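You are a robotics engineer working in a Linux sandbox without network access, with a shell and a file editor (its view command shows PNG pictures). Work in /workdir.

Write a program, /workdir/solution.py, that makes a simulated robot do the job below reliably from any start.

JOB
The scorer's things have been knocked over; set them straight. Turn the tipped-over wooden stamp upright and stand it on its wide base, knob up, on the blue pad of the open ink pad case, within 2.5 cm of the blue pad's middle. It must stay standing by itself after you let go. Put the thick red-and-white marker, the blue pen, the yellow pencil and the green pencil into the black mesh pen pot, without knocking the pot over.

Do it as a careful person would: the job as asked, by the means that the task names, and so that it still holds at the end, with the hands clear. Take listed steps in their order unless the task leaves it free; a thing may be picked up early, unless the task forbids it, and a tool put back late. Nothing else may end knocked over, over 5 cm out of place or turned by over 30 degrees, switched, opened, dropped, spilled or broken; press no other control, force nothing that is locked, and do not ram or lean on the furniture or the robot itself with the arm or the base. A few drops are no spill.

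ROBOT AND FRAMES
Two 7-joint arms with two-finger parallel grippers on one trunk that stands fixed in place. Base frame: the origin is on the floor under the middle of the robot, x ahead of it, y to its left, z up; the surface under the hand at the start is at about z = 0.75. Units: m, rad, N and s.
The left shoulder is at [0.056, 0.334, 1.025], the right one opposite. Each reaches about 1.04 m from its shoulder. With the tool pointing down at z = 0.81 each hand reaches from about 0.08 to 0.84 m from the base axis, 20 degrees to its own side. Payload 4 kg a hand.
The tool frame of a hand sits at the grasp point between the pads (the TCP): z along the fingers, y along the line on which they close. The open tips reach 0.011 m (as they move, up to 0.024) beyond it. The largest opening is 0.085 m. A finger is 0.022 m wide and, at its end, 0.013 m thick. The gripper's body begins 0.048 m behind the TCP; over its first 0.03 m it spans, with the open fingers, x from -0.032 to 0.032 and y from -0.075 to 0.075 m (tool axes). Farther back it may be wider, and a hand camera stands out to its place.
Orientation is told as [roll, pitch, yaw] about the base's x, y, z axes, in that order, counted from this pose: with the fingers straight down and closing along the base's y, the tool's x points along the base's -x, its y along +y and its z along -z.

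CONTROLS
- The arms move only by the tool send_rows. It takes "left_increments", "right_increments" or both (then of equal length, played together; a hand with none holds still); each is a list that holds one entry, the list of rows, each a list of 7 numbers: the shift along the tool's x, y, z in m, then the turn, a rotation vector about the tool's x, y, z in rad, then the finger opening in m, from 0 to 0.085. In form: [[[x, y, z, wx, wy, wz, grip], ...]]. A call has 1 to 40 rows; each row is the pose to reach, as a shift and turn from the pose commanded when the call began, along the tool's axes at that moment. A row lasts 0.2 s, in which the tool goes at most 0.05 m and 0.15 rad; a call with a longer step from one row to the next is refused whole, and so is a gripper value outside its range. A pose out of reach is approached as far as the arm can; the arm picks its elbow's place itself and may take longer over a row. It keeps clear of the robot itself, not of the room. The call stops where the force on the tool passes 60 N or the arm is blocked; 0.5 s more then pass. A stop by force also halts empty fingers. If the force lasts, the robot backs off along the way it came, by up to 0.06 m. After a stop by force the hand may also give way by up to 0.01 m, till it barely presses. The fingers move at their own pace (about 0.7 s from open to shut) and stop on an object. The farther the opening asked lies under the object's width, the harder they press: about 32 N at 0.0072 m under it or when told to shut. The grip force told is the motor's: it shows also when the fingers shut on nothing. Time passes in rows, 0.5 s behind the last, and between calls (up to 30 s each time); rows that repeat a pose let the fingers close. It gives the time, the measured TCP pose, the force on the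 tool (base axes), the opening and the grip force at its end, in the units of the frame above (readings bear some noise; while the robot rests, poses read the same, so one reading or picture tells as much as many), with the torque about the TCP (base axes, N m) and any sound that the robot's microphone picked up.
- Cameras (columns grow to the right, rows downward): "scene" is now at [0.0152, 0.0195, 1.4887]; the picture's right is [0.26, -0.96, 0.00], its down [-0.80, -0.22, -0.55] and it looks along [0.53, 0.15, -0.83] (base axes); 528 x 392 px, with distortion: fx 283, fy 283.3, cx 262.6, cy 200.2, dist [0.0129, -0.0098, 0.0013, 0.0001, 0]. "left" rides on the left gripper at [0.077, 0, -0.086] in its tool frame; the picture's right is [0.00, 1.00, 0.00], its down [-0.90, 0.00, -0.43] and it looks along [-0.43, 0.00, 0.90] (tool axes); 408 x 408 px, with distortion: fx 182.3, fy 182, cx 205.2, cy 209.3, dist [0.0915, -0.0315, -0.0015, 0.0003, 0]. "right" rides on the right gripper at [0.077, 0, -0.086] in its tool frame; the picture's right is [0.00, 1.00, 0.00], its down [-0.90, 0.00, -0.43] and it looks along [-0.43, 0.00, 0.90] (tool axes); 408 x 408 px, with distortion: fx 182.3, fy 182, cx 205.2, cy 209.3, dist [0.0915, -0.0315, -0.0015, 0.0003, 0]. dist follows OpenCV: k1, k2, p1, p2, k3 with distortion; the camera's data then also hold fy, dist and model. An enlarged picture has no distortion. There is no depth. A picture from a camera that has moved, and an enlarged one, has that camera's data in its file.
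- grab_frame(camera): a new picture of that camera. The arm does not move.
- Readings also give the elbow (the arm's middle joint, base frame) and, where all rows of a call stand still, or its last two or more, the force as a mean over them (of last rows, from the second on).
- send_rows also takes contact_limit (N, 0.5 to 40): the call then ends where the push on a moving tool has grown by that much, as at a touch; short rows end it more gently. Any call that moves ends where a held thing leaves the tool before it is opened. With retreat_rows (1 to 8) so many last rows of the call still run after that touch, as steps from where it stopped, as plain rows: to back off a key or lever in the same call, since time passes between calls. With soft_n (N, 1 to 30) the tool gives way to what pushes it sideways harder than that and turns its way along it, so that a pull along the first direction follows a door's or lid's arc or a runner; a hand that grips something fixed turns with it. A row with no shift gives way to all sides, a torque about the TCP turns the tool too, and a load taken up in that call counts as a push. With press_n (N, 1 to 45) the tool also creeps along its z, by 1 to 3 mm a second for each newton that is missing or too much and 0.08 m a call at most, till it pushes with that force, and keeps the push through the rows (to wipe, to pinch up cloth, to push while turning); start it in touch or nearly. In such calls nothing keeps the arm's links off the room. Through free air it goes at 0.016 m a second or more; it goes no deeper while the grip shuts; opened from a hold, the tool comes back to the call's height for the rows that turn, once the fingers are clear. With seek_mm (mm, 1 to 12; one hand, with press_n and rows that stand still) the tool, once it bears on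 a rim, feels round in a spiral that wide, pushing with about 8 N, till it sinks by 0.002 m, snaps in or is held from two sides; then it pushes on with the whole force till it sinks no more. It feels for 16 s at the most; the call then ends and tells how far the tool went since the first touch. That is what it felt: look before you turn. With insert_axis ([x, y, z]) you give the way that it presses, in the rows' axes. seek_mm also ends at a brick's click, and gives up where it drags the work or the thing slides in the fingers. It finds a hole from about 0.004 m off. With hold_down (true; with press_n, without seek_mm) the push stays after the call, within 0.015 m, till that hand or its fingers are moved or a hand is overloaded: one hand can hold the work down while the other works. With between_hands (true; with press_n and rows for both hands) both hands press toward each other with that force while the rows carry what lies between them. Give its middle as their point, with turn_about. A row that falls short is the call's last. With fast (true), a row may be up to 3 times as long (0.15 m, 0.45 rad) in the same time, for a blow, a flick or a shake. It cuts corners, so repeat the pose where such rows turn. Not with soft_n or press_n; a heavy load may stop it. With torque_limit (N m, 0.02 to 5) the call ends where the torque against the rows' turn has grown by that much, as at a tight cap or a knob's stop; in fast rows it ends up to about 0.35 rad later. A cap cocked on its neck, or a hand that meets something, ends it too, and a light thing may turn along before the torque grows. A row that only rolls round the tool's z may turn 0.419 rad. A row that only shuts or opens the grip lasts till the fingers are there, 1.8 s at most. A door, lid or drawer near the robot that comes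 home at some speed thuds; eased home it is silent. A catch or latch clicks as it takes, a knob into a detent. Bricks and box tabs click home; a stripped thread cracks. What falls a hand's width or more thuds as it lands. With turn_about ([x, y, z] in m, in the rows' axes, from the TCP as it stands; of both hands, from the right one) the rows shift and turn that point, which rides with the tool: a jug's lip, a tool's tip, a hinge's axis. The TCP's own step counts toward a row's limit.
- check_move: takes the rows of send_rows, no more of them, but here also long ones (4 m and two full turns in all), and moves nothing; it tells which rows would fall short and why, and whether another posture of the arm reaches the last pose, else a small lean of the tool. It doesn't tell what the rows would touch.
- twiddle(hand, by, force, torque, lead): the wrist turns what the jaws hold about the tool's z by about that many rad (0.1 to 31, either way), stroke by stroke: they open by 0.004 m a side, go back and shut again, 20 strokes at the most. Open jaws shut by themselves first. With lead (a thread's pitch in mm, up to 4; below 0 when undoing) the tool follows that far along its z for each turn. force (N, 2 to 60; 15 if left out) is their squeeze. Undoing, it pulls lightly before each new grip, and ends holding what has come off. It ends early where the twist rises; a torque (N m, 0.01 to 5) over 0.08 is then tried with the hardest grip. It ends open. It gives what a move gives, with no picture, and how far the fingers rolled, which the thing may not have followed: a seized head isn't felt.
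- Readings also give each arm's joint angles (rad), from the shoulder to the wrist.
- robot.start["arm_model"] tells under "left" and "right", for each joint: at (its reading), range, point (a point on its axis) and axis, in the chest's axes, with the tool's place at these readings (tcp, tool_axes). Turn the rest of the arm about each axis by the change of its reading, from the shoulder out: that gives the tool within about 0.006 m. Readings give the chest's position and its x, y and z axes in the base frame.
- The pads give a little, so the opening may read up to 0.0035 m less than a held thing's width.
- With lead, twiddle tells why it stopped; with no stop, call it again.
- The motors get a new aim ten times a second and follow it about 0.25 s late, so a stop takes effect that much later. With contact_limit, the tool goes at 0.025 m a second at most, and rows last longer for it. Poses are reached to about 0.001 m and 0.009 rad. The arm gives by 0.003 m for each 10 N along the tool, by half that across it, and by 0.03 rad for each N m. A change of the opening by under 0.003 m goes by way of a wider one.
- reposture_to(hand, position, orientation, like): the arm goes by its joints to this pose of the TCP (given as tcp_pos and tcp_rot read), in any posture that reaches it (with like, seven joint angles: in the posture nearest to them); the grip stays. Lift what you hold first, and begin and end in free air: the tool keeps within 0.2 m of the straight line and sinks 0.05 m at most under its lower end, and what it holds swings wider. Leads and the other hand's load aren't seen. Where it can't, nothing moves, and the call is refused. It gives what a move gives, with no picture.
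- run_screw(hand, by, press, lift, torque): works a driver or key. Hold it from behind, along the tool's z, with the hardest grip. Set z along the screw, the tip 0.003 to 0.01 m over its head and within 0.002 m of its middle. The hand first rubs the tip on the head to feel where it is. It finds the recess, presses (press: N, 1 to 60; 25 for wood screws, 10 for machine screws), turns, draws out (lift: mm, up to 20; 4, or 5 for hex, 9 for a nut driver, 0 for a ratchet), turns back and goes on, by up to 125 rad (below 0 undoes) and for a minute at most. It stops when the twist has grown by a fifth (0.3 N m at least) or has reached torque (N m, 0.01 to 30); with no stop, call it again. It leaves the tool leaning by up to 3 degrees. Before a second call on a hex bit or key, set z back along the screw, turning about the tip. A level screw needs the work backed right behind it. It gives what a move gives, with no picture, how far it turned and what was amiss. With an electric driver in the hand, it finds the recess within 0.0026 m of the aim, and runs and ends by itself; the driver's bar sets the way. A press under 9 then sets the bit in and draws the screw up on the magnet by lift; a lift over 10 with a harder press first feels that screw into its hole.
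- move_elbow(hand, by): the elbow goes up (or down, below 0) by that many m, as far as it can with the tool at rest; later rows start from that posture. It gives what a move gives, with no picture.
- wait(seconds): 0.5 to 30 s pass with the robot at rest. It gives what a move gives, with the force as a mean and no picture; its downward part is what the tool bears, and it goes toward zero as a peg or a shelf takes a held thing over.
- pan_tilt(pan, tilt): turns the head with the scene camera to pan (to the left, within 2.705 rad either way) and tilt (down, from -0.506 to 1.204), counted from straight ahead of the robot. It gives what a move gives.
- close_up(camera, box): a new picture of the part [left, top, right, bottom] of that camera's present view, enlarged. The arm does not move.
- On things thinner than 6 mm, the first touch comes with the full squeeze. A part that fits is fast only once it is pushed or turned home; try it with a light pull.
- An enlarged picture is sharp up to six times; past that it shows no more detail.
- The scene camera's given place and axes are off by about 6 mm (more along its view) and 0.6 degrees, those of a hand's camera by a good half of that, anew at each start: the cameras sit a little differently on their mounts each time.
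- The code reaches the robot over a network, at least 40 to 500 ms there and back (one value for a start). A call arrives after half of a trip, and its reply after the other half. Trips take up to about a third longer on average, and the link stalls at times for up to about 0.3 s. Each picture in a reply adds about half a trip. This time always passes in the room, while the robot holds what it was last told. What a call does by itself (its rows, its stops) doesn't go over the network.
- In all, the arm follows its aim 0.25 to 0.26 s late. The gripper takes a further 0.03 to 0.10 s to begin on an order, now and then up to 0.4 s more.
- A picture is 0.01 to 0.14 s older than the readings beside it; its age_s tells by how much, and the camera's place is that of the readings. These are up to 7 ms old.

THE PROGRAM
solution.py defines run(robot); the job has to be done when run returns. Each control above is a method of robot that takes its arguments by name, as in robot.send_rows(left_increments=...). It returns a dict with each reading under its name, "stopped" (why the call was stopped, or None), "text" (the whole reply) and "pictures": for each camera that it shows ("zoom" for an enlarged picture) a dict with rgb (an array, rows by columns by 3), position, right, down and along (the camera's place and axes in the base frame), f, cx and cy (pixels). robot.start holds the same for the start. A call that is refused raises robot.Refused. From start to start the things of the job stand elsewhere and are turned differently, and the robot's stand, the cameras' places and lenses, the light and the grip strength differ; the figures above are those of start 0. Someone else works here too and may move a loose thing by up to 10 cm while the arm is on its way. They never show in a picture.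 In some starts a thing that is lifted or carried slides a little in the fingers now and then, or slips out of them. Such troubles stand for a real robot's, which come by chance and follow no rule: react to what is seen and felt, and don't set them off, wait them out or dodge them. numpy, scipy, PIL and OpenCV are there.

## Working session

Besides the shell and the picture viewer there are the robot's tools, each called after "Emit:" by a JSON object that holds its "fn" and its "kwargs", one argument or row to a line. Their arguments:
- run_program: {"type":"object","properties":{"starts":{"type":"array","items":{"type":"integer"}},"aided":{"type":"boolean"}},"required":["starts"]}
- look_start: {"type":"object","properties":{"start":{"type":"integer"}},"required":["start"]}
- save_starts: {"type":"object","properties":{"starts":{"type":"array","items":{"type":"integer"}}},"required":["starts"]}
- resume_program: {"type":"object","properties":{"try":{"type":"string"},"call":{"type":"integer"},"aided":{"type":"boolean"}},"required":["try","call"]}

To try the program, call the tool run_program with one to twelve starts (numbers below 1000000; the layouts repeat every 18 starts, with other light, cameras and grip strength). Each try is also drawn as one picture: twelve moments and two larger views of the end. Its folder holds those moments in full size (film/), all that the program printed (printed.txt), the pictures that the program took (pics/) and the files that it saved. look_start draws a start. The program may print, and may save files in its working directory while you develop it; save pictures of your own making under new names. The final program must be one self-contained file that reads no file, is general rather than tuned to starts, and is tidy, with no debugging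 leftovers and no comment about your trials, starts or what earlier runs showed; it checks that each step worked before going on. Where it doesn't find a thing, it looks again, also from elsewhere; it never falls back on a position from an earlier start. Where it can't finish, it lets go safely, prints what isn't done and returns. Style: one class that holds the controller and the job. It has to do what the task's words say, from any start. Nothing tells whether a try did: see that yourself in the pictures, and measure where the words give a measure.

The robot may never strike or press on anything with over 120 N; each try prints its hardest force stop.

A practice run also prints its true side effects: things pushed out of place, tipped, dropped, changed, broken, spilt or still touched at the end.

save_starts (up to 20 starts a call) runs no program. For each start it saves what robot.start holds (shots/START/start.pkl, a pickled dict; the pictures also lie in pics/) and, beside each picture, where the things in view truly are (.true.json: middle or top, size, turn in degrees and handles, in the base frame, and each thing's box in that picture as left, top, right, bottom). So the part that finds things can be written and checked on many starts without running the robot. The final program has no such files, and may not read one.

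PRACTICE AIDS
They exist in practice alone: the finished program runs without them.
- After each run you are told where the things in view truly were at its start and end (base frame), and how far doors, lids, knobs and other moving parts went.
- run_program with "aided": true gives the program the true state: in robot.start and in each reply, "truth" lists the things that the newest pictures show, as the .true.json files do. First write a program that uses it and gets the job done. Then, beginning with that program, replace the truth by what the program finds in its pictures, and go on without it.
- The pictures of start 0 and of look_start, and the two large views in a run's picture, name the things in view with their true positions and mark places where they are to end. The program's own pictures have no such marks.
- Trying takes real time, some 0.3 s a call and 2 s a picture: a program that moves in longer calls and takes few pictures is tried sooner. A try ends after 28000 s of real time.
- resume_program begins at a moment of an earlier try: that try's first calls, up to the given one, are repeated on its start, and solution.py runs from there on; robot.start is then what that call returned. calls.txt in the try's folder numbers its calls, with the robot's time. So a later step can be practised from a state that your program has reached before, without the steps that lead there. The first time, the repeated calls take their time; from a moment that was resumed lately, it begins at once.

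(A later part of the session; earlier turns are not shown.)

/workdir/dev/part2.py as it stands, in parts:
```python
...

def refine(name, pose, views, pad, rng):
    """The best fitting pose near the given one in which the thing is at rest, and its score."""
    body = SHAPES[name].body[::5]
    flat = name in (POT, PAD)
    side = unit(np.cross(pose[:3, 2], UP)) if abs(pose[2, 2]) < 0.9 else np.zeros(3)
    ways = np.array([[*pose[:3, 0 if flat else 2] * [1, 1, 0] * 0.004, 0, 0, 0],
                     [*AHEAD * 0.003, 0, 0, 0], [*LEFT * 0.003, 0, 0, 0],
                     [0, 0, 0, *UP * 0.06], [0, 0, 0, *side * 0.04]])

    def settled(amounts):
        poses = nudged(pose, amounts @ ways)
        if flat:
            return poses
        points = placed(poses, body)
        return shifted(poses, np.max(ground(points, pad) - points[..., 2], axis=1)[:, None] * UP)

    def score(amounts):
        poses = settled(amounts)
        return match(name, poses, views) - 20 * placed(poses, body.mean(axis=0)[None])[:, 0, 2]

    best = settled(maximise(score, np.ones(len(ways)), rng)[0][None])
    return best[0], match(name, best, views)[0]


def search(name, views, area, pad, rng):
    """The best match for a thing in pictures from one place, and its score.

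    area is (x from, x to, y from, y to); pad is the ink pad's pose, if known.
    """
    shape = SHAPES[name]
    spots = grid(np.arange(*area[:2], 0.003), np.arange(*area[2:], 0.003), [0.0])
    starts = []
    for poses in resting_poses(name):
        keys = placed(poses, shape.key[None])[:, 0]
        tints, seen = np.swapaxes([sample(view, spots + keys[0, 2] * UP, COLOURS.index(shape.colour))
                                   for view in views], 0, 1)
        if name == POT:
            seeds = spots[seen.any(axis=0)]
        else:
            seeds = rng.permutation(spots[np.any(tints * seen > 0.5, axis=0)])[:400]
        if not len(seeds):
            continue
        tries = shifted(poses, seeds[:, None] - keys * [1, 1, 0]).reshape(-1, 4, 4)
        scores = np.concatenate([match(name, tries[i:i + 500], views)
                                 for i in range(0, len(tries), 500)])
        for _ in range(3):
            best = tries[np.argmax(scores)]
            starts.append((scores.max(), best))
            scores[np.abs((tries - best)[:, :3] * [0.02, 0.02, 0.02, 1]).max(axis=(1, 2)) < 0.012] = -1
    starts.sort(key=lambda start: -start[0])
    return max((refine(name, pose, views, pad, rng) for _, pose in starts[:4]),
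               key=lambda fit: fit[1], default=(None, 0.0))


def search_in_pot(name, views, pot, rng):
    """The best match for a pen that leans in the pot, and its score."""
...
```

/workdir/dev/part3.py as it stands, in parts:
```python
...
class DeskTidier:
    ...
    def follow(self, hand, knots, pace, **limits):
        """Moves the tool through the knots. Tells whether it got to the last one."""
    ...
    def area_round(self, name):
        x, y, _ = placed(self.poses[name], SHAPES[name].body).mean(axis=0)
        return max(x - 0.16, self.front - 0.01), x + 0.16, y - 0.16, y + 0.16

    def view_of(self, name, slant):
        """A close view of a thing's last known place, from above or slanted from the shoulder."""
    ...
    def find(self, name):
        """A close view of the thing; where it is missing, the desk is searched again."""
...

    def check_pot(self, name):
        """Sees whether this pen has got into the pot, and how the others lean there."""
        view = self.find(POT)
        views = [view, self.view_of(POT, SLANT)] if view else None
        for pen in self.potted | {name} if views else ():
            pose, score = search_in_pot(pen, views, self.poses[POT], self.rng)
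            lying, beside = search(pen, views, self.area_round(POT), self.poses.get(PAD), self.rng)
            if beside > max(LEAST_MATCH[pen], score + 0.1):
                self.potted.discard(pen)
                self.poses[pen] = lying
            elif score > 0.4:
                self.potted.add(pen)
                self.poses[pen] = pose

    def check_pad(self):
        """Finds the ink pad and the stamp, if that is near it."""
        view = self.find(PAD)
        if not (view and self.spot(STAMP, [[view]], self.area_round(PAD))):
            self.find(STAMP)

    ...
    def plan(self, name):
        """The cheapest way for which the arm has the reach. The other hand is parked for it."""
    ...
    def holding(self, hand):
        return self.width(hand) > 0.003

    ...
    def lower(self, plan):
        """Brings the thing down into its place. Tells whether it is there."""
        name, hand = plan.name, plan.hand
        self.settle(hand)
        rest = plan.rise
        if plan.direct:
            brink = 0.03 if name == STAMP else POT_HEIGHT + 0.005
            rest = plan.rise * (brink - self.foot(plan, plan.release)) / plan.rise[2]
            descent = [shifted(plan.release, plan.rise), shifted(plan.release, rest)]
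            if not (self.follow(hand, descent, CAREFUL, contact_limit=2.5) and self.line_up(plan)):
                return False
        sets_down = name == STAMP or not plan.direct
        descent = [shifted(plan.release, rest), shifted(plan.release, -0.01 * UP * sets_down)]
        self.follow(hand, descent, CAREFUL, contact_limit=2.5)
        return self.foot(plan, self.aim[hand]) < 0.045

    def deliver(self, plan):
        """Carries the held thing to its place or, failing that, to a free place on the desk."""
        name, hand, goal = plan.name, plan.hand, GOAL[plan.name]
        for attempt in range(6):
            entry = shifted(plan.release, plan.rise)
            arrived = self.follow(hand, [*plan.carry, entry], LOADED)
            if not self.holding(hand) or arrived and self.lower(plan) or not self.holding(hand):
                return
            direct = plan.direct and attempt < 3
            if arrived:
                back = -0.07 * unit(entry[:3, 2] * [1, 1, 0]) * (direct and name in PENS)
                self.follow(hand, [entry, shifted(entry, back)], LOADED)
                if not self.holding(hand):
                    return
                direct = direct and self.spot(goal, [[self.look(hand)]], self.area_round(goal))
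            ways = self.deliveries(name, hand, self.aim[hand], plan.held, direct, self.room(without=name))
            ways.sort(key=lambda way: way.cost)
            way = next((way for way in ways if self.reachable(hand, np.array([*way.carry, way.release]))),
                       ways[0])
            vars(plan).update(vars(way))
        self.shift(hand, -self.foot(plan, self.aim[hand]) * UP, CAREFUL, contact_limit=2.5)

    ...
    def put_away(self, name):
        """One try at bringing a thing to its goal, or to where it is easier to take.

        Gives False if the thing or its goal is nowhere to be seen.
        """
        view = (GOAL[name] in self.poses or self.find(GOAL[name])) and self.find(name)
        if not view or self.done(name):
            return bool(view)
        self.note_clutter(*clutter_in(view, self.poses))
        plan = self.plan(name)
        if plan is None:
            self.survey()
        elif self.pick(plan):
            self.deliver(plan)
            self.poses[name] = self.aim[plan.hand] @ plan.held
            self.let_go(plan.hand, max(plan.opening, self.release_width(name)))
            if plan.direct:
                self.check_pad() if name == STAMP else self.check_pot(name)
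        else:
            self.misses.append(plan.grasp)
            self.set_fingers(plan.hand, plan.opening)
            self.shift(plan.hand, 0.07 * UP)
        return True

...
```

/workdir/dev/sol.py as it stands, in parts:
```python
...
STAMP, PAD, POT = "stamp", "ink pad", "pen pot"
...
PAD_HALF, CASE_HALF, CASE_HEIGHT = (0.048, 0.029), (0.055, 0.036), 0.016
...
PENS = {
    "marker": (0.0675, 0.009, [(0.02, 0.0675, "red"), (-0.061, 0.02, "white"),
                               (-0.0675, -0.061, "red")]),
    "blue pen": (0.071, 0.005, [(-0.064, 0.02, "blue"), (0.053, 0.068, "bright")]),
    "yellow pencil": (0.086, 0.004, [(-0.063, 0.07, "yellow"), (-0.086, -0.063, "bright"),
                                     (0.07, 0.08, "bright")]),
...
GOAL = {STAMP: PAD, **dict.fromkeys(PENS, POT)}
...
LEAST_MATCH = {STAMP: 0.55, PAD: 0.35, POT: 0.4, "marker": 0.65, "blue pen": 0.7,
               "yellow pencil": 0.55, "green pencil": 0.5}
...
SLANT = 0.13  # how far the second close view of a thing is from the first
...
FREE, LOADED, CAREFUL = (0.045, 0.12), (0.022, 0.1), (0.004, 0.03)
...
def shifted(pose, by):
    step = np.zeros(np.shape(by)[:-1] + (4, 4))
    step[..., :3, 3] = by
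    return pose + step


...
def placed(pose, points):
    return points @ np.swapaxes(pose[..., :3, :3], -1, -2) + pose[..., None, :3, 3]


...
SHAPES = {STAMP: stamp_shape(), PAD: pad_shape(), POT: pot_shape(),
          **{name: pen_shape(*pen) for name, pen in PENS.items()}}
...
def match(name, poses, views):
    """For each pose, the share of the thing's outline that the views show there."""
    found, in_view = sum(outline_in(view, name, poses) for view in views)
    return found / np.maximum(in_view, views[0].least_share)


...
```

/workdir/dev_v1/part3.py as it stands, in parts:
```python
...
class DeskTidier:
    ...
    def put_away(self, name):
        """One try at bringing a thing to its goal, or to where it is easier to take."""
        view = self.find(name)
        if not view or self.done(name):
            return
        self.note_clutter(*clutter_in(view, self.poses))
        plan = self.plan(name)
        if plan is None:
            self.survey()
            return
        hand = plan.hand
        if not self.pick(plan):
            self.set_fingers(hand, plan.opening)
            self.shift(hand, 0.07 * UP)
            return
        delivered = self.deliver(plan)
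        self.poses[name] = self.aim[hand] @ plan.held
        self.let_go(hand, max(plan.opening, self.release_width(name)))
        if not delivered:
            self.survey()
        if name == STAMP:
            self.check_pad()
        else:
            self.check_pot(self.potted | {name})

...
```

```bash
cd /workdir; ls runs/015_start15 | grep -v pkl; sed -n '/ 81 /,/^ 99 /p' runs/015_start15/log.txt | cut -c1-170; sed -n 80,92p runs/015_start15/calls.txt | cut -c1-220; echo; sed -n '/^ 92 /,/^108 /p;/^153 /,/^170 /p' runs/015_start5/log.txt | sed -E 's/ +/ /g' | cut -c1-170
```

```text
calls.txt
film
film.png
log.txt
pics
printed.txt
solution.py
 81 221.9   PLAN blue pen left 4.9  20@28->73@-90 open 0.032 at [0.522 0.649 0.778] to [ 0.651 -0.182  0.867]
 81 221.9   pick
 85 232.7    look left None
 85 232.7    refine blue pen 0.71 d [-1. -2. -0.] [0.538 0.656 0.755] tilt 90 err [ 0 -4  0] ttilt 0
 86 234.1    fingers 0.0 -> 0.0099 tcp [0.523 0.649 0.777]
 87 236.1   pick = True
 87 236.1   deliver
 88 238.3    STOP stopped in row 9 (left hand): the held thing left the tool; the commanded pose is now the measured one
 88 238.3    follow short by [ -71.  697. -189.] 1.60 rad w 0.0 F [0.2, -1.2, -0.3]
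 89 239.5   fingers 0.032 -> 0.0319 tcp [0.573 0.524 0.809]
 90 241.3   check_pot blue pen
 93 247.1    look right [104, 20, 304, 220]
 93 247.1    spot pen pot True 0.60 [ 0.654 -0.224  0.799] tilt 0 err [2 0 0] ttilt 0 0s
 95 249.1    look right [104, 20, 304, 220]
 95 249.1    search_in_pot marker 0.64 [ 0.652 -0.23   0.821] tilt 177 err [-4 -1  0] ttilt 90
 95 249.1    search_in_pot blue pen 0.17 [ 0.661 -0.206  0.818] tilt 155 err [  99 -807   62] ttilt 36
 95 249.1   potted {'marker'}
 95 249.1  put_away = True
 95 249.1  put_away blue pen
 98 255.9   look left [104, 20, 304, 220]
 98 255.9   spot blue pen True 0.87 [0.565 0.599 0.755] tilt 90 err [ 3 -2 -1] ttilt 36 0s
 99 255.9   PLAN blue pen left 5.0  20@33->70@-81 open 0.032 at [0.538 0.582 0.778] to [ 0.651 -0.181  0.874]
80 221.9 s close_up
81 224.3 s check_move
82 226.4 s send_rows
83 227.5 s wait
84 232.7 s send_rows
85 232.8 s grab_frame
86 234.1 s send_rows
87 236.1 s send_rows
88 238.3 s send_rows
89 239.5 s send_rows
90 241.3 s send_rows
91 243.9 s send_rows
92 247.1 s send_rows

 92 238.1 look right [104, 20, 304, 220]
 92 238.1 search_in_pot marker 0.66 [ 0.59 -0.275 0.825] tilt 2 err [-3 0 4] ttilt 90
 92 238.1 potted {'marker'}
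 92 238.1 put_away = True
 92 238.1 put_away blue pen
 95 245.1 look left [104, 20, 304, 220]
 95 245.1 spot blue pen True 0.96 [0.702 0.504 0.755] tilt 90 err [ 0 -1 -1] ttilt 2 0s
 96 245.1 PLAN blue pen left 2.9 20@7->70@-91 open 0.032 at [0.659 0.498 0.778] to [ 0.596 -0.227 0.896]
 96 245.1 pick
 99 255.7 STOP stopped in row 22 (left hand): the force on the tool changed by as much as was asked; the commanded pose now l
 99 255.7 follow short by [-0. -0. 2.] 0.00 rad w 0.0321 F [-0.3, 0.1, 0.8]
101 257.3 look left None
101 257.3 refine blue pen 0.78 d [-2. 2. 0.] [0.7 0.505 0.755] tilt 90 err [-2 0 -1] ttilt 2
102 258.7 fingers 0.0 -> 0.0093 tcp [0.659 0.498 0.778]
103 260.7 pick = False
104 261.9 fingers 0.032 -> 0.032 tcp [0.659 0.498 0.792]
105 263.6 put_away = True
105 263.6 put_away blue pen
107 265.4 look left [104, 20, 304, 220]
107 265.4 spot blue pen True 0.94 [0.705 0.505 0.755] tilt 90 err [ 1 0 -1] ttilt 2 0s
108 265.4 PLAN blue pen left 3.3 20@9->73@-77 open 0.032 at [0.675 0.5 0.778] to [ 0.582 -0.228 0.874]
153 372.6 PLAN green pencil right 5.0 20@-14->60@92 open 0.030 at [ 0.609 -0.417 0.778] to [ 0.612 -0.285 0.92 ]
153 372.6 pick
156 384.1 STOP stopped in row 22 (right hand): the force on the tool changed by as much as was asked; the commanded pose now 
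156 384.1 follow short by [ 0. -0. 2.] 0.00 rad w 0.0304 F [-1.5, 0.9, 0.5]
158 385.6 look right None
158 385.6 refine green pencil 0.83 d [-2. -1. 0.] [ 0.652 -0.429 0.754] tilt 90 err [-1 -2 0] ttilt 0
159 387.1 fingers 0.0 -> 0.0068 tcp [ 0.609 -0.417 0.778]
160 389.1 pick = True
160 389.1 deliver
161 391.2 STOP stopped in row 8 (right hand): the held thing left the tool; the commanded pose is now the measured one
161 391.2 follow short by [ 17. -134. -180.] 1.66 rad w 0.0 F [0.0, 0.1, 1.1]
162 392.4 fingers 0.03 -> 0.03 tcp [ 0.635 -0.394 0.874]
163 394.2 check_pot green pencil
165 396.2 look right [104, 20, 304, 220]
165 396.2 spot pen pot True 0.56 [ 0.593 -0.269 0.799] tilt 0 err [ 0 -1 0] ttilt 0 0s
167 398.4 look right [104, 20, 304, 220]
167 398.4 search_in_pot yellow pencil 0.66 [ 0.591 -0.251 0.826] tilt 147 err [0 0 1] ttilt 114
167 398.4 search_in_pot blue pen 0.62 [ 0.582 -0.271 0.814] tilt 32 err [ 2 -2 0] ttilt 57
167 398.4 search_in_pot marker 0.59 [ 0.591 -0.277 0.821] tilt 2 err [-2 -1 -1] ttilt 89
167 398.4 search_in_pot green pencil 0.22 [ 0.593 -0.247 0.826] tilt 147 err [2 4 1] ttilt 114
167 398.4 potted {'yellow pencil', 'blue pen', 'marker'}
167 398.4 put_away = True
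167 398.4 put_away green pencil
169 404.8 look right [104, 20, 304, 220]
169 404.8 spot green pencil True 0.94 [ 0.649 -0.425 0.754] tilt 90 err [ 0 -1 0] ttilt 18 0s
170 404.8 PLAN green pencil right 6.0 20@-16->54@88 open 0.030 at [ 0.592 -0.409 0.778] to [ 0.615 -0.272 0.926]
```

```bash
cd /workdir/dev; python3 - <<'E'
import re
p=open('part2.py').read()
p=p.replace('''def refine(name, pose, views, pad, rng):
''','''def evidence(name, poses, views, pad):
    """The match, but none for a blue pen seen on the ink, where the stamp leaves blue strips."""
    scores = match(name, poses, views)
    if name != "blue pen" or pad is None:
        return scores
    eye = views[0].eye
    rays = placed(poses, SHAPES[name].key[None])[:, 0] - eye
    spots = placed(np.linalg.inv(pad), eye + rays * (pad[2, 3] - eye[2]) / rays[:, 2:])
    return scores * np.any(np.abs(spots[:, :2]) - PAD_HALF > 0.004, axis=1)


def refine(name, pose, views, pad, rng):
''')
p=p.replace('''    return best[0], match(name, best, views)[0]


def search(name''','''    return best[0], evidence(name, best, views, pad)[0]


def search(name''')
p=p.replace('''        scores = np.concatenate([match(name, tries[i:i + 500], views)
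''','''        scores = np.concatenate([evidence(name, tries[i:i + 500], views, pad)
''')
open('part2.py','w').write(p)

p=open('part3.py').read()
old=p[p.index('    def check_pot(self, name):'):p.index('    def check_pad(self):')]
new='''    def check_pot(self, name, put_in):
        """Sees whether this pen, or a missing one, is in the pot, and how the others lean there.

        put_in tells that the pen was let go inside, where the others may hide most of it.
        """
        view = self.find(POT)
        if not view:
            return
        views, area = [view, self.view_of(POT, SLANT)], self.area_round(POT)
        for pen in PENS:
            if pen == name or pen in self.potted or pen not in self.poses:
                pose, score = search_in_pot(pen, views, self.poses[POT], self.rng)
                lying, beside = search(pen, views, area, self.poses.get(PAD), self.rng)
                if beside > max(LEAST_MATCH[pen], score + 0.1):
                    self.potted.discard(pen)
                    self.poses[pen] = lying
                elif score > (0.25 if put_in and pen == name else 0.4):
                    self.potted.add(pen)
                    self.poses[pen] = pose

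'''
p=p.replace(old,new)
old=p[p.index('    def deliver(self, plan):'):p.index('            direct = plan.direct and attempt < 3')]
new='''    def deliver(self, plan):
        """Carries the held thing to its place or, failing that, to a free place on the desk.

        Tells whether it has got there.
        """
        name, hand, goal = plan.name, plan.hand, GOAL[plan.name]
        for attempt in range(6):
            entry = shifted(plan.release, plan.rise)
            arrived = self.follow(hand, [*plan.carry, entry], LOADED)
            if arrived and self.holding(hand) and self.lower(plan):
                return True
            if not self.holding(hand):
                return False
'''
p=p.replace(old,new)
p=p.replace('''                if not self.holding(hand):
                    return
                direct = direct and''','''                if not self.holding(hand):
                    return False
                direct = direct and''')
p=p.replace('''CAREFUL, contact_limit=2.5)

    def let_go''','''CAREFUL, contact_limit=2.5)
        return False

    def let_go''')
p=p.replace('''            self.deliver(plan)
''','''            delivered = self.deliver(plan)
''')
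p=p.replace('''            if plan.direct:
                self.check_pad() if name == STAMP else self.check_pot(name)
''','''            if plan.direct and name == STAMP:
                self.check_pad()
            elif plan.direct:
                self.check_pot(name, delivered)
''')
open('part3.py','w').write(p)
E
python3 build.py; awk 'length>100{print FILENAME": "FNR": "length}' sol.py; cat build.py; cat vw.py; ls ../runs/015_start3/film
```

```text
sol.py: 450: 101
sol.py: 464: 103
sol.py: 533: 102
sol.py: 667: 104
sol.py: 678: 102
sol.py: 686: 102
sol.py: 746: 104
sol.py: 754: 115
sol.py: 830: 102
sol.py: 922: 102
sol.py: 949: 103
sol.py: 950: 108
sol.py: 956: 104
sol.py: 1010: 106
sol.py: 1029: 103
sol.py: 1051: 102
sol.py: 1116: 106
sol.py: 1118: 106
parts=[open(f'/workdir/dev/part{i}.py').read() for i in (1,2,3)]
s=parts[0].rstrip('\n')+'\n\n\n'+parts[1].replace('from part1 import *\n','').strip('\n')+'\n\n\n'+parts[2].replace('from part2 import *\n','').strip('\n')+'\n'
open('/workdir/dev/sol.py','w').write(s)
import sys,pickle,glob; sys.path.insert(0,'/workdir/dev')
from sol import *
from mont import mont
def loadv(f):
    d=pickle.load(open(f,'rb')); v=make_view(d['pic'],d['tool'],d['mount']); v.rgb=d['pic']['rgb']; return d,v
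def draw(v,poses={},s=1,gain=1.0):
    im=cv2.resize(np.clip(v.rgb*gain,0,255).astype(np.uint8),None,fx=s,fy=s,interpolation=cv2.INTER_CUBIC).copy()
    for n,p in poses:
        x,y,z=unit(p[:3,3]-v.eye)@p[:3,:3]; m=SHAPES[n].marks[int(np.arccos(.999*z)*SIGHTS/np.pi),int(np.floor(np.arctan2(y,x)*SIGHTS/np.pi))]
        for mm,col in ((m[:,:3],(0,255,0)),(m[:,3:],(255,0,255))):
          for q in pixels(v,placed(p,mm)):
            if np.abs(q).max()<3000: cv2.circle(im,tuple(np.rint((q+.5)*s-.5).astype(int).tolist()),1,col,-1)
    return im
if __name__=='__main__':
    run=sys.argv[1]; cols=int(sys.argv[2]); out=[]
    for n in sys.argv[3:]:
        d,v=loadv(glob.glob(f'/workdir/runs/{run}*/v{int(n):03d}.pkl')[0]); im=draw(v,[],1,1.3); cv2.putText(im,n,(2,12),0,0.45,(0,255,0)); out.append(im)
    mont(out,'/workdir/dev/m.png',cols,(408,408))
00_0s.png
01_52s.png
02_79s.png
03_120s.png
04_162s.png
05_206s.png
06_261s.png
07_335s.png
08_431s.png
09_573s.png
10_734s.png
11_911s.png
```

Emit:
{"fn": "run_program", "kwargs": {
  "starts": [3,6,8,9,12,13,14,16],
  "aided": true
}}

```text
start 3: the program ran to its end; ended at 410 s after 153 calls; force stops 0; side effects: none; picture: runs/016_start3/film.png
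truly, at the start (base frame, m): rubber stamp middle [0.651, 0.214, 0.766], turned 22.0 degrees; ink pad top [0.692, 0.112, 0.764], turned 83.0 degrees; marker pen middle [0.518, 0.589, 0.759], turned -45.0 degrees; pen pot middle [0.7, -0.073, 0.799], turned -5.0 degrees; pen middle [0.635, 0.694, 0.755], turned 122.0 degrees; pencil middle [0.627, -0.246, 0.754], turned -57.0 degrees; pencil middle [0.532, -0.115, 0.754], turned -73.0 degrees; dial middle [0.635, 0.301, 0.798], turned to 0.0 degrees (shut 0.0, open 355.0)
truly, at the end (base frame, m): rubber stamp middle [0.689, 0.112, 0.803], turned 83.0 degrees; ink pad top [0.692, 0.112, 0.764], turned 83.0 degrees; marker pen middle [0.702, -0.078, 0.822], turned 139.0 degrees; pen pot middle [0.7, -0.073, 0.799], turned -5.0 degrees; pen middle [0.689, -0.075, 0.814], turned 74.0 degrees; pencil middle [0.715, -0.084, 0.826], turned 106.0 degrees; pencil middle [0.706, -0.05, 0.829], turned -52.0 degrees
truly, parts that move: dial turns from 0 (shut) to 355 (open) degrees: 0 at the start, 0 to 0 on the way, 0 at the end; level dial turns from 0 (shut) to 70 (open) degrees: 0 at the start, 0 to 0 on the way, 0 at the end; read key slides from 0 (shut) to 2 (open) mm: -0 at the start, -0 to -0 on the way, -0 at the end; hint key slides from 0 (shut) to 2 (open) mm: -0 at the start, -0 to -0 on the way, -0 at the end; new key slides from 0 (shut) to 2 (open) mm: -0 at the start, -0 to -0 on the way, -0 at the end; save key slides from 0 (shut) to 2 (open) mm: -0 at the start, -0 to -0 on the way, -0 at the end
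All is in its place.

start 6: the program ran to its end; ended at 445 s after 161 calls; force stops 0; side effects: none; picture: runs/016_start6/film.png
truly, at the start (base frame, m): rubber stamp middle [0.55, 0.16, 0.766], turned 20.0 degrees; ink pad top [0.605, 0.075, 0.766], turned 174.0 degrees; marker pen middle [0.522, 0.511, 0.759], turned -101.0 degrees; pen pot middle [0.47, -0.202, 0.799], turned 77.0 degrees; pen middle [0.426, 0.32, 0.755], turned 36.0 degrees; pencil middle [0.593, -0.137, 0.754], turned -69.0 degrees; pencil middle [0.385, -0.193, 0.754], turned 85.0 degrees; dial middle [0.535, 0.251, 0.798], turned to 0.0 degrees (shut 0.0, open 355.0); kitchen timer middle [0.535, 0.251, 0.767], turned -91.0 degrees; camera shutter middle [0.773, 0.141, 1.225], slid to 0.022 (shut 0.0, open 0.022); ink pad middle [0.601, 0.039, 0.76], turned 174.0 degrees
truly, at the end (base frame, m): rubber stamp middle [0.604, 0.077, 0.805], turned 175.0 degrees; ink pad top [0.604, 0.075, 0.766], turned 174.0 degrees; marker pen middle [0.452, -0.198, 0.821], turned 165.0 degrees; pen pot middle [0.47, -0.202, 0.799], turned 77.0 degrees; pen middle [0.474, -0.212, 0.812], turned 55.0 degrees; pencil middle [0.487, -0.208, 0.826], turned 125.0 degrees; pencil middle [0.487, -0.194, 0.829], turned -18.0 degrees
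truly, parts that move: dial turns from 0 (shut) to 355 (open) degrees: 0 at the start, 0 to 0 on the way, 0 at the end; camera shutter slides from 0 (shut) to 22 (open) mm: 22 at the start, 22 to 22 on the way, 22 at the end; read key slides from 0 (shut) to 2 (open) mm: -0 at the start, -0 to -0 on the way, -0 at the end; hint key slides from 0 (shut) to 2 (open) mm: -0 at the start, -0 to -0 on the way, -0 at the end; new key slides from 0 (shut) to 2 (open) mm: -0 at the start, -0 to -0 on the way, -0 at the end; save key slides from 0 (shut) to 2 (open) mm: -0 at the start, -0 to -0 on the way, -0 at the end; level dial turns from 0 (shut) to 70 (open) degrees: 0 at the start, 0 to 0 on the way, 0 at the end
All is in its place.

start 8: the program ran to its end; ended at 381 s after 131 calls; force stops 0; side effects: none; picture: runs/016_start8/film.png
truly, at the start (base frame, m): rubber stamp middle [0.598, 0.128, 0.766], turned 22.0 degrees; ink pad top [0.589, 0.015, 0.765], turned -89.0 degrees; marker pen middle [0.637, 0.489, 0.759], turned -20.0 degrees; pen pot middle [0.638, -0.234, 0.799], turned -167.0 degrees; pen middle [0.528, 0.619, 0.755], turned 9.0 degrees; pencil middle [0.483, -0.29, 0.754], turned 88.0 degrees; pencil middle [0.614, -0.327, 0.754], turned -11.0 degrees; ink pad middle [0.625, 0.016, 0.76], turned -89.0 degrees; dial middle [0.585, 0.2, 0.798], turned to 0.0 degrees (shut 0.0, open 355.0)
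truly, at the end (base frame, m): rubber stamp middle [0.59, 0.019, 0.804], turned 69.0 degrees; ink pad top [0.589, 0.015, 0.765], turned -89.0 degrees; marker pen middle [0.622, -0.231, 0.82], turned -12.0 degrees; pen pot middle [0.638, -0.234, 0.799], turned -167.0 degrees; pen middle [0.651, -0.227, 0.814], turned 138.0 degrees; pencil middle [0.65, -0.215, 0.828], turned 15.0 degrees; pencil middle [0.637, -0.219, 0.825], turned -80.0 degrees
truly, parts that move: dial turns from 0 (shut) to 355 (open) degrees: 0 at the start, 0 to 0 on the way, 0 at the end; camera shutter slides from 0 (shut) to 22 (open) mm: 22 at the start, 22 to 22 on the way, 22 at the end; level dial turns from 0 (shut) to 70 (open) degrees: 0 at the start, 0 to 0 on the way, 0 at the end; read key slides from 0 (shut) to 2 (open) mm: -0 at the start, -0 to -0 on the way, -0 at the end; hint key slides from 0 (shut) to 2 (open) mm: -0 at the start, -0 to -0 on the way, -0 at the end; new key slides from 0 (shut) to 2 (open) mm: -0 at the start, -0 to -0 on the way, -0 at the end; save key slides from 0 (shut) to 2 (open) mm: -0 at the start, -0 to -0 on the way, -0 at the end
All is in its place.

start 9: the program ran to its end; ended at 318 s after 121 calls; force stops 0; side effects: none; picture: runs/016_start9/film.png
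truly, at the start (base frame, m): rubber stamp middle [0.6, 0.11, 0.766], turned 20.0 degrees; ink pad top [0.519, -0.048, 0.764], turned -161.0 degrees; marker pen middle [0.572, 0.521, 0.759], turned 142.0 degrees; pen pot middle [0.472, -0.344, 0.799], turned 86.0 degrees; pen middle [0.634, 0.356, 0.755], turned 175.0 degrees; pencil middle [0.661, -0.348, 0.754], turned 92.0 degrees; pencil middle [0.581, -0.363, 0.754], turned 119.0 degrees; ink pad middle [0.531, -0.082, 0.758], turned -161.0 degrees; dial middle [0.585, 0.201, 0.798], turned to 0.0 degrees (shut 0.0, open 355.0); kitchen timer middle [0.585, 0.201, 0.767], turned -91.0 degrees
truly, at the end (base frame, m): rubber stamp middle [0.518, -0.048, 0.803], turned -166.0 degrees; ink pad top [0.519, -0.048, 0.764], turned -161.0 degrees; marker pen middle [0.465, -0.349, 0.822], turned -109.0 degrees; pen pot middle [0.472, -0.344, 0.799], turned 86.0 degrees; pen middle [0.467, -0.335, 0.813], turned 163.0 degrees; pencil middle [0.461, -0.325, 0.829], turned 164.0 degrees; pencil middle [0.481, -0.328, 0.826], turned -82.0 degrees
truly, parts that move: dial turns from 0 (shut) to 355 (open) degrees: 0 at the start, 0 to 0 on the way, 0 at the end; read key slides from 0 (shut) to 2 (open) mm: -0 at the start, -0 to -0 on the way, -0 at the end; hint key slides from 0 (shut) to 2 (open) mm: -0 at the start, -0 to -0 on the way, -0 at the end; new key slides from 0 (shut) to 2 (open) mm: -0 at the start, -0 to -0 on the way, -0 at the end; save key slides from 0 (shut) to 2 (open) mm: -0 at the start, -0 to -0 on the way, -0 at the end; level dial turns from 0 (shut) to 70 (open) degrees: 0 at the start, 0 to 0 on the way, 0 at the end
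All is in its place.

start 12: the program ran to its end; ended at 375 s after 145 calls; force stops 0; side effects: none; picture: runs/016_start12/film.png
truly, at the start (base frame, m): rubber stamp middle [0.586, 0.177, 0.766], turned 11.0 degrees; ink pad top [0.541, 0.079, 0.764], turned -108.0 degrees; marker pen middle [0.598, 0.617, 0.759], turned -2.0 degrees; pen pot middle [0.531, -0.174, 0.799], turned 35.0 degrees; pen middle [0.481, 0.315, 0.755], turned 109.0 degrees; pencil middle [0.654, -0.306, 0.754], turned -18.0 degrees; pencil middle [0.505, -0.35, 0.754], turned -90.0 degrees; dial middle [0.585, 0.25, 0.798], turned to 0.0 degrees (shut 0.0, open 355.0); kitchen timer middle [0.585, 0.25, 0.767], turned -90.0 degrees; ink pad middle [0.575, 0.068, 0.758], turned -108.0 degrees; camera shutter middle [0.823, 0.141, 1.225], slid to 0.022 (shut 0.0, open 0.022); top brick middle [0.775, 0.164, 0.787], turned -92.0 degrees
truly, at the end (base frame, m): rubber stamp middle [0.541, 0.082, 0.803], turned 89.0 degrees; ink pad top [0.541, 0.079, 0.764], turned -108.0 degrees; marker pen middle [0.53, -0.172, 0.821], turned -101.0 degrees; pen pot middle [0.531, -0.174, 0.799], turned 35.0 degrees; pen middle [0.542, -0.149, 0.824], turned 92.0 degrees; pencil middle [0.529, -0.192, 0.825], turned 51.0 degrees; pencil middle [0.511, -0.196, 0.837], turned -90.0 degrees
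truly, parts that move: dial turns from 0 (shut) to 355 (open) degrees: 0 at the start, 0 to 0 on the way, 0 at the end; camera shutter slides from 0 (shut) to 22 (open) mm: 22 at the start, 22 to 22 on the way, 22 at the end; read key slides from 0 (shut) to 2 (open) mm: -0 at the start, -0 to -0 on the way, -0 at the end; hint key slides from 0 (shut) to 2 (open) mm: -0 at the start, -0 to -0 on the way, -0 at the end; new key slides from 0 (shut) to 2 (open) mm: -0 at the start, -0 to -0 on the way, -0 at the end; save key slides from 0 (shut) to 2 (open) mm: -0 at the start, -0 to -0 on the way, -0 at the end; level dial turns from 0 (shut) to 70 (open) degrees: 0 at the start, 0 to 0 on the way, 0 at the end; kitchen scale tare button slides from 0 (shut) to 2 (open) mm: -0 at the start, -0 to -0 on the way, -0 at the end
All is in its place.

start 13: the program ran to its end; ended at 335 s after 123 calls; force stops 0; side effects: none; picture: runs/016_start13/film.png
truly, at the start (base frame, m): rubber stamp middle [0.6, 0.16, 0.766], turned 20.0 degrees; ink pad top [0.496, 0.012, 0.764], turned -174.0 degrees; marker pen middle [0.446, 0.483, 0.759], turned 106.0 degrees; pen pot middle [0.579, -0.358, 0.799], turned -119.0 degrees; pen middle [0.502, 0.256, 0.755], turned -113.0 degrees; pencil middle [0.666, -0.194, 0.754], turned 91.0 degrees; pencil middle [0.434, -0.366, 0.754], turned -86.0 degrees; dial middle [0.585, 0.251, 0.798], turned to 0.0 degrees (shut 0.0, open 355.0); kitchen timer middle [0.585, 0.251, 0.767], turned -91.0 degrees; ink pad middle [0.5, -0.024, 0.758], turned -174.0 degrees
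truly, at the end (base frame, m): rubber stamp middle [0.491, 0.012, 0.803], turned -165.0 degrees; ink pad top [0.496, 0.012, 0.764], turned -174.0 degrees; marker pen middle [0.581, -0.366, 0.821], turned -92.0 degrees; pen pot middle [0.579, -0.358, 0.799], turned -119.0 degrees; pen middle [0.566, -0.337, 0.823], turned 147.0 degrees; pencil middle [0.579, -0.339, 0.827], turned 126.0 degrees; pencil middle [0.575, -0.38, 0.829], turned -54.0 degrees
truly, parts that move: dial turns from 0 (shut) to 355 (open) degrees: 0 at the start, 0 to 0 on the way, 0 at the end; hint key slides from 0 (shut) to 2 (open) mm: -0 at the start, -0 to -0 on the way, -0 at the end; new key slides from 0 (shut) to 2 (open) mm: -0 at the start, -0 to -0 on the way, -0 at the end; save key slides from 0 (shut) to 2 (open) mm: -0 at the start, -0 to -0 on the way, -0 at the end; level dial turns from 0 (shut) to 70 (open) degrees: 0 at the start, 0 to 0 on the way, 0 at the end; kitchen scale tare button slides from 0 (shut) to 2 (open) mm: -0 at the start, -0 to -0 on the way, -0 at the end
All is in its place.

start 14: the program ran to its end; ended at 574 s after 214 calls; force stops 0; side effects: none; picture: runs/016_start14/film.png
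truly, at the start (base frame, m): rubber stamp middle [0.599, 0.22, 0.766], turned 29.0 degrees; ink pad top [0.559, 0.073, 0.764], turned -8.0 degrees; marker pen middle [0.484, 0.489, 0.759], turned 14.0 degrees; pen pot middle [0.688, -0.183, 0.799], turned 154.0 degrees; pen middle [0.461, 0.609, 0.755], turned 100.0 degrees; pencil middle [0.55, -0.137, 0.754], turned 105.0 degrees; pencil middle [0.554, -0.289, 0.754], turned 163.0 degrees; dial middle [0.585, 0.301, 0.798], turned to 0.0 degrees (shut 0.0, open 355.0); kitchen timer middle [0.585, 0.301, 0.767], turned -89.0 degrees; camera shutter middle [0.823, 0.191, 1.225], slid to 0.022 (shut 0.0, open 0.022)
truly, at the end (base frame, m): rubber stamp middle [0.557, 0.074, 0.803], turned -9.0 degrees; ink pad top [0.559, 0.073, 0.764], turned -7.0 degrees; marker pen middle [0.689, -0.176, 0.822], turned -103.0 degrees; pen pot middle [0.688, -0.183, 0.799], turned 154.0 degrees; pen middle [0.682, -0.187, 0.813], turned -16.0 degrees; pencil middle [0.704, -0.199, 0.828], turned 0.0 degrees; pencil middle [0.71, -0.167, 0.835], turned 58.0 degrees
truly, parts that move: dial turns from 0 (shut) to 355 (open) degrees: 0 at the start, 0 to 0 on the way, 0 at the end; camera shutter slides from 0 (shut) to 22 (open) mm: 22 at the start, 22 to 22 on the way, 22 at the end; read key slides from 0 (shut) to 2 (open) mm: -0 at the start, -0 to -0 on the way, -0 at the end; hint key slides from 0 (shut) to 2 (open) mm: -0 at the start, -0 to -0 on the way, -0 at the end; new key slides from 0 (shut) to 2 (open) mm: -0 at the start, -0 to -0 on the way, -0 at the end; level dial turns from 0 (shut) to 70 (open) degrees: 0 at the start, 0 to 0 on the way, 0 at the end; save key slides from 0 (shut) to 2 (open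) mm: -0 at the start, -0 to -0 on the way, -0 at the end; computer power key slides from 0 (shut) to 2 (open) mm: -0 at the start, -0 to -0 on the way, -0 at the end
All is in its place.

start 16: the program ran to its end; ended at 386 s after 157 calls; force stops 0; side effects: none; picture: runs/016_start16/film.png
truly, at the start (base frame, m): rubber stamp middle [0.65, 0.16, 0.766], turned 20.0 degrees; ink pad top [0.599, 0.006, 0.764], turned 161.0 degrees; marker pen middle [0.691, 0.608, 0.759], turned -36.0 degrees; pen pot middle [0.677, -0.182, 0.799], turned 172.0 degrees; pen middle [0.525, 0.585, 0.755], turned -93.0 degrees; pencil middle [0.623, -0.349, 0.754], turned -71.0 degrees; pencil middle [0.519, -0.311, 0.754], turned -50.0 degrees; dial middle [0.635, 0.251, 0.798], turned to 0.0 degrees (shut 0.0, open 355.0); kitchen timer middle [0.635, 0.251, 0.767], turned -91.0 degrees; ink pad middle [0.587, -0.028, 0.758], turned 161.0 degrees
truly, at the end (base frame, m): rubber stamp middle [0.593, 0.005, 0.803], turned 171.0 degrees; ink pad top [0.599, 0.007, 0.764], turned 161.0 degrees; marker pen middle [0.668, -0.186, 0.822], turned 12.0 degrees; pen pot middle [0.677, -0.182, 0.799], turned 172.0 degrees; pen middle [0.661, -0.165, 0.82], turned 159.0 degrees; pencil middle [0.681, -0.165, 0.826], turned 97.0 degrees; pencil middle [0.689, -0.164, 0.828], turned -80.0 degrees
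truly, parts that move: dial turns from 0 (shut) to 355 (open) degrees: 0 at the start, 0 to 0 on the way, 0 at the end; camera shutter slides from 0 (shut) to 22 (open) mm: 22 at the start, 22 to 22 on the way, 22 at the end; new key slides from 0 (shut) to 2 (open) mm: -0 at the start, -0 to -0 on the way, -0 at the end; level dial turns from 0 (shut) to 70 (open) degrees: 0 at the start, 0 to 0 on the way, 0 at the end; hint key slides from 0 (shut) to 2 (open) mm: -0 at the start, -0 to -0 on the way, -0 at the end; save key slides from 0 (shut) to 2 (open) mm: -0 at the start, -0 to -0 on the way, -0 at the end; read key slides from 0 (shut) to 2 (open) mm: -0 at the start, -0 to -0 on the way, -0 at the end
All is in its place.
```

```bash
cd /workdir; cat > dev/br.sh <<'E'
#!/bin/bash
# brief log: only plans and anomalies
for d in /workdir/runs/$1_start${2:-*}; do echo "=== $(basename $d)"; grep -E 'PLAN|False|STOP|HEARD|search_in_pot.* (0\.[0-4]|-0)[0-9.]* \[|check |ELBOW|REFUSED|survey|END|Error' $d/log.txt | grep -v -E 'force on the tool changed by as|^  0 ' | sed -E 's/ +/ /g; s/ttilt [A-Za-z0-9]+//; s/ at \[.*//; s/search_in_pot/sip/; s/\[ ?0\.[0-9]+ +-?0\.[0-9]+ +0\.[0-9]+ ?\]//; s/ open 0.*//; s/; the commanded.*//; s/stopped in //' | cut -c1-100; done
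E
chmod +x dev/br.sh; dev/br.sh 016
```

```text
=== 016_start12
 10 44.4 PLAN stamp left 6.8 RELOC 12@102->12@55
 24 79.7 PLAN stamp left 1.3 38@53->52@-0
 44 126.3 PLAN marker left 1.2 36@-3->51@-96
 67 180.4 PLAN blue pen left 2.7 36@-71->49@-103
 73 196.9 pick = False
 78 203.7 PLAN blue pen left 2.6 36@-67->59@-117
101 258.4 PLAN yellow pencil right 2.6 20@-19->71@90
122 309.2 PLAN green pencil right 3.4 36@90->42@-62
145 374.5 END
=== 016_start13
 11 48.5 PLAN stamp right 2.6 38@111->52@96
 31 94.4 PLAN marker left 1.4 36@104->51@-75
 56 155.9 PLAN blue pen left 1.8 36@68->58@-74
 79 219.0 PLAN yellow pencil left 1.8 36@-90->63@-83
102 273.7 PLAN green pencil right 2.9 36@94->48@-82
123 334.5 END
=== 016_start14
 10 47.8 PLAN stamp left 6.8 RELOC 12@119->12@32
 27 98.3 PLAN stamp left 0.3 37@30->52@-98
 34 116.9 STOP row 8 (left hand): the held thing left the tool
 34 116.9 deliver = False
 38 123.0 spot stamp False 0.00  tilt 70 err [32 34 41]  1s
 45 141.4 PLAN stamp left 0.3 38@32->52@-98
 63 181.5 PLAN marker left 6.7 RELOC 0@13->0@76
 70 204.4 STOP row 15 (left hand): the held thing left the tool
 70 204.4 deliver = False
 75 211.2 PLAN marker left 1.2 36@55->49@-69
 85 239.7 line_up = False
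105 279.0 PLAN blue pen left 2.8 36@100->54@-71
108 291.4 pick = False
113 298.7 PLAN blue pen left 2.9 36@-79->56@-74
116 312.7 ELBOW left 
120 317.6 STOP row 4 (left hand): the held thing left the tool
120 317.6 pick = False
125 324.8 PLAN blue pen left 2.9 36@102->49@-64
148 385.6 PLAN yellow pencil right 1.4 36@-75->51@66
171 450.9 PLAN green pencil left 2.5 36@-18->54@2
178 469.8 STOP row 8 (left hand): the held thing left the tool
178 469.8 deliver = False
185 484.7 sip green pencil 0.21  tilt 34 err [ 1 7 -3] 
189 500.8 PLAN green pencil left 1.9 36@-23->52@-12
210 556.4 sip green pencil 0.45  tilt 29 err [-3 -3 -5] 
214 573.7 END
=== 016_start16
 10 44.6 PLAN stamp left 6.3 RELOC 0@-69->0@-75
 25 83.2 PLAN stamp right 0.6 38@104->52@71
 46 128.6 PLAN marker left 1.1 36@-36->52@-72
 54 146.5 STOP row 14 (left hand): the held thing left the tool
 54 146.5 deliver = False
 61 157.8 sip marker 0.03  tilt 150 err [ -15 -635 53] 
 65 164.4 PLAN marker left 1.0 36@-17->59@-90
 88 214.9 PLAN blue pen left 2.0 36@87->59@-91
110 268.2 check right hand would fall short: row 30, 31, 32, 33, 34, 35, 36, 37 (row 30: joint 1 at 
111 268.2 PLAN yellow pencil right 2.0 30@109->60@-17
133 320.7 check right hand would fall short: row 35, 36, 37 (row 35: joint 1 at its end (1 is at the
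134 320.7 PLAN green pencil right 3.0 36@-51->51@70
157 386.4 END
=== 016_start3
 10 43.1 PLAN stamp left 6.6 RELOC 0@-66->0@-172
 25 82.8 PLAN stamp right 0.6 38@7->52@-8
 46 131.7 PLAN marker left 1.1 36@-45->57@-91
 70 188.5 PLAN blue pen left 7.4 20@122->70@-67
 95 257.1 PLAN yellow pencil left 1.9 30@-56->61@-1
100 271.1 pick = False
106 282.5 PLAN yellow pencil right 1.3 36@-58->54@64
129 341.8 PLAN green pencil left 3.1 36@-73->57@27
153 410.0 END
=== 016_start6
 11 51.6 PLAN stamp right 0.9 38@109->52@83
 31 101.8 PLAN marker left 1.2 36@79->53@-78
 35 115.5 pick = False
 40 123.0 PLAN marker left 1.2 36@78->51@-87
 48 150.2 STOP row 39 (left hand): the held thing left the tool
 48 150.2 HEARD heard: thud
 48 150.2 deliver = False
 55 164.3 sip marker 0.14  tilt 152 err [-100 -12 59] 
 58 168.5 PLAN marker right 8.3 RELOC 0@134->0@120
 73 207.6 PLAN marker right 0.8 36@121->46@-53
 98 271.6 PLAN blue pen right 3.3 36@35->51@-79
119 324.2 PLAN yellow pencil right 1.8 36@-69->54@92
139 374.3 PLAN green pencil right 4.6 36@-94->59@103
161 444.9 END
=== 016_start8
 11 54.4 PLAN stamp right 2.5 38@114->52@-21
 32 107.3 PLAN marker left 1.1 36@-19->54@-89
 55 166.0 PLAN blue pen left 3.4 30@8->62@-70
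 79 227.5 check right hand would fall short: row 37 (row 37: joint 1, 6 at its end (1 is at the shou
 80 227.5 check right hand would fall short: row 33, 34, 35, 36, 37 (row 33: joint 1, 6 at its end (
 81 227.5 check right hand would fall short: row 12, 13 (row 12: joint 1, 6, 7 at its end (1 is at t
 83 235.6 PLAN yellow pencil left 1.8 36@-92->50@-13
107 304.9 PLAN green pencil left 3.5 42@-12->47@-21
131 381.0 END
=== 016_start9
 11 51.6 PLAN stamp right 0.7 38@109->52@108
 31 95.5 PLAN marker left 1.6 36@-38->59@-109
 55 150.4 PLAN blue pen left 6.3 20@-5->80@-115
 74 198.5 sip blue pen 0.42  tilt 14 err [ 18 -12 9] 
 77 204.5 PLAN yellow pencil right 2.3 36@-88->48@85
 95 249.0 sip blue pen 0.49  tilt 31 err [1 0 6] 
 98 254.8 PLAN green pencil right 2.1 30@120->61@-48
118 304.8 sip blue pen 0.45  tilt 14 err [ 19 -12 10] 
121 318.2 END
```

View /workdir/runs/016_start12/film.png

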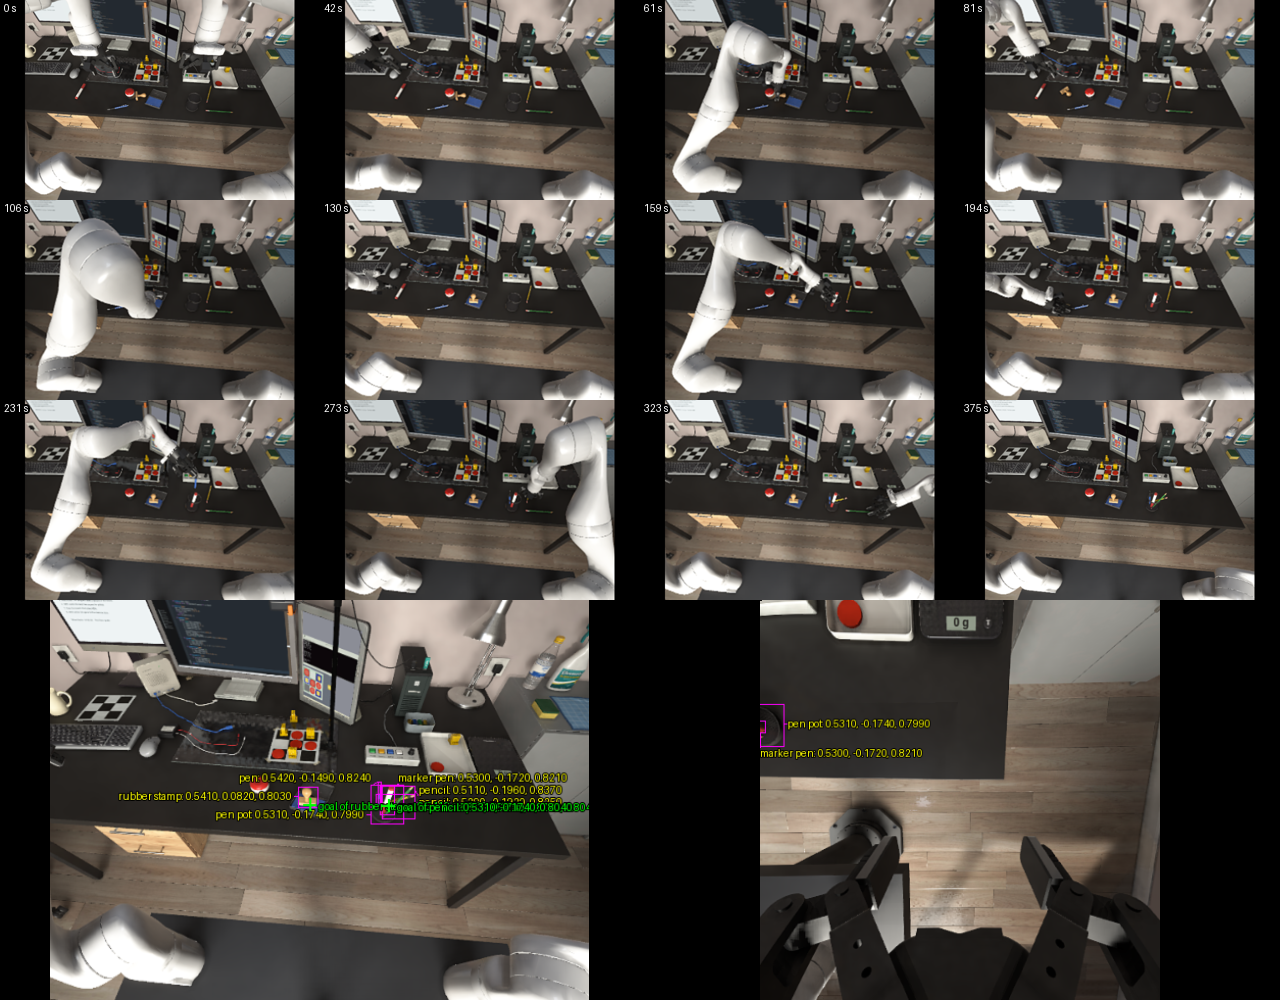

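```bash
cd /workdir; grep -h ELBOW runs/01[456]*/log.txt; sed -n '/^ 75 /,/^125 /p' runs/016_start14/log.txt | grep -v -E ' look (left|right)|changed by as' | sed -E 's/ +/ /g; s/ttilt [A-Za-z0-9]+//' | cut -c1-150
```

```text
 87 248.7    ELBOW left [0.476 0.334 0.967]
 89 255.2    ELBOW left [0.468 0.336 0.919]
116 312.7    ELBOW left [0.104 0.746 0.964]
 75 211.2 PLAN marker left 1.2 36@55->49@-69 open 0.040 at [0.57 0.419 0.777] to [ 0.676 -0.167 0.875]
 75 211.2 pick
 79 224.7 refine marker 0.92 d [1. 1. 0.] [0.596 0.457 0.759] tilt 90 err [-1 1 1] 
 80 226.5 fingers 0.0 -> 0.0169 tcp [0.57 0.418 0.776]
 81 228.6 pick = True
 81 228.6 deliver
 84 239.7 line_up
 85 239.7 refine_held d [ 0.7 -0. 0.5] [0. 0. 0.] 0.58 [ 0.681 -0.187 0.92 ] tilt 175 err [-1 2 -2] 
 85 239.7 refine pen pot 0.27 d [2. 2. 0.] [ 0.687 -0.182 0.799] tilt 0 err [-1 1 0] 
 85 239.7 line_up = False
 87 242.2 spot pen pot True 0.46 [ 0.687 -0.181 0.799] tilt 0 err [-1 2 0]  1s
 91 248.9 line_up
 92 248.9 refine_held d [ 0.2 -0. 0.2] [0. 0. 0.] 0.58 [ 0.689 -0.188 0.921] tilt 176 err [-2 1 0] 
 92 248.9 refine pen pot 0.46 d [-0. -1. 0.] [ 0.687 -0.182 0.799] tilt 0 err [-1 1 0] 
 92 248.9 line_up = True
 93 255.3 deliver = True
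 94 256.6 fingers 0.04 -> 0.0401 tcp [ 0.682 -0.169 0.878]
 95 258.6 check_pot marker
 99 268.7 spot pen pot True 0.59 [ 0.687 -0.184 0.799] tilt 0 err [-1 -1 0]  0s
101 271.0 search_in_pot marker 0.75 [ 0.682 -0.182 0.823] tilt 179 err [-6 -2 2] 
101 271.0 potted {'marker'}
101 271.0 put_away = True
101 271.0 put_away blue pen
104 279.0 spot blue pen True 0.99 [0.461 0.609 0.755] tilt 90 err [0 0 0]  0s
105 279.0 PLAN blue pen left 2.8 36@100->54@-71 open 0.032 at [0.472 0.548 0.777] to [ 0.698 -0.17 0.914]
105 279.0 pick
108 291.4 follow short by [ 0. -1. 12.] 0.01 rad w 0.0315 F [-0.3, 0.0, 0.5]
108 291.4 pick = False
109 292.3 fingers 0.032 -> 0.0315 tcp [0.472 0.547 0.785]
110 294.2 put_away = True
110 294.2 put_away blue pen
112 298.7 spot blue pen True 0.93 [0.458 0.527 0.755] tilt 90 err [ 0 -1 0]  0s
113 298.7 PLAN blue pen left 2.9 36@-79->56@-74 open 0.032 at [0.446 0.588 0.777] to [ 0.696 -0.151 0.916]
113 298.7 pick
116 312.7 ELBOW left [0.104 0.746 0.964]
116 312.7 follow short by [-0. 0. 2.] 0.00 rad w 0.0329 F [0.1, -0.1, 0.1]
118 314.4 refine blue pen 0.93 d [-2. -0. -0.] [0.456 0.526 0.755] tilt 90 err [-2 -2 0] 
119 316.1 fingers 0.0 -> 0.0064 tcp [0.445 0.589 0.778]
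120 317.6 STOP stopped in row 4 (left hand): the held thing left the tool; the commanded pose is now the measured one
120 317.6 follow short by [ -1. 1. -10.] 0.00 rad w 0.0001 F [-0.6, -0.6, -0.2]
120 317.6 pick = False
121 318.9 fingers 0.032 -> 0.0318 tcp [0.445 0.589 0.782]
122 320.9 put_away = True
122 320.9 put_away blue pen
124 324.8 spot blue pen True 1.00 [0.46 0.52 0.755] tilt 90 err [-1 -1 0]  0s
125 324.8 PLAN blue pen left 2.9 36@102->49@-64 open 0.032 at [0.473 0.459 0.777] to [ 0.697 -0.178 0.916]
```

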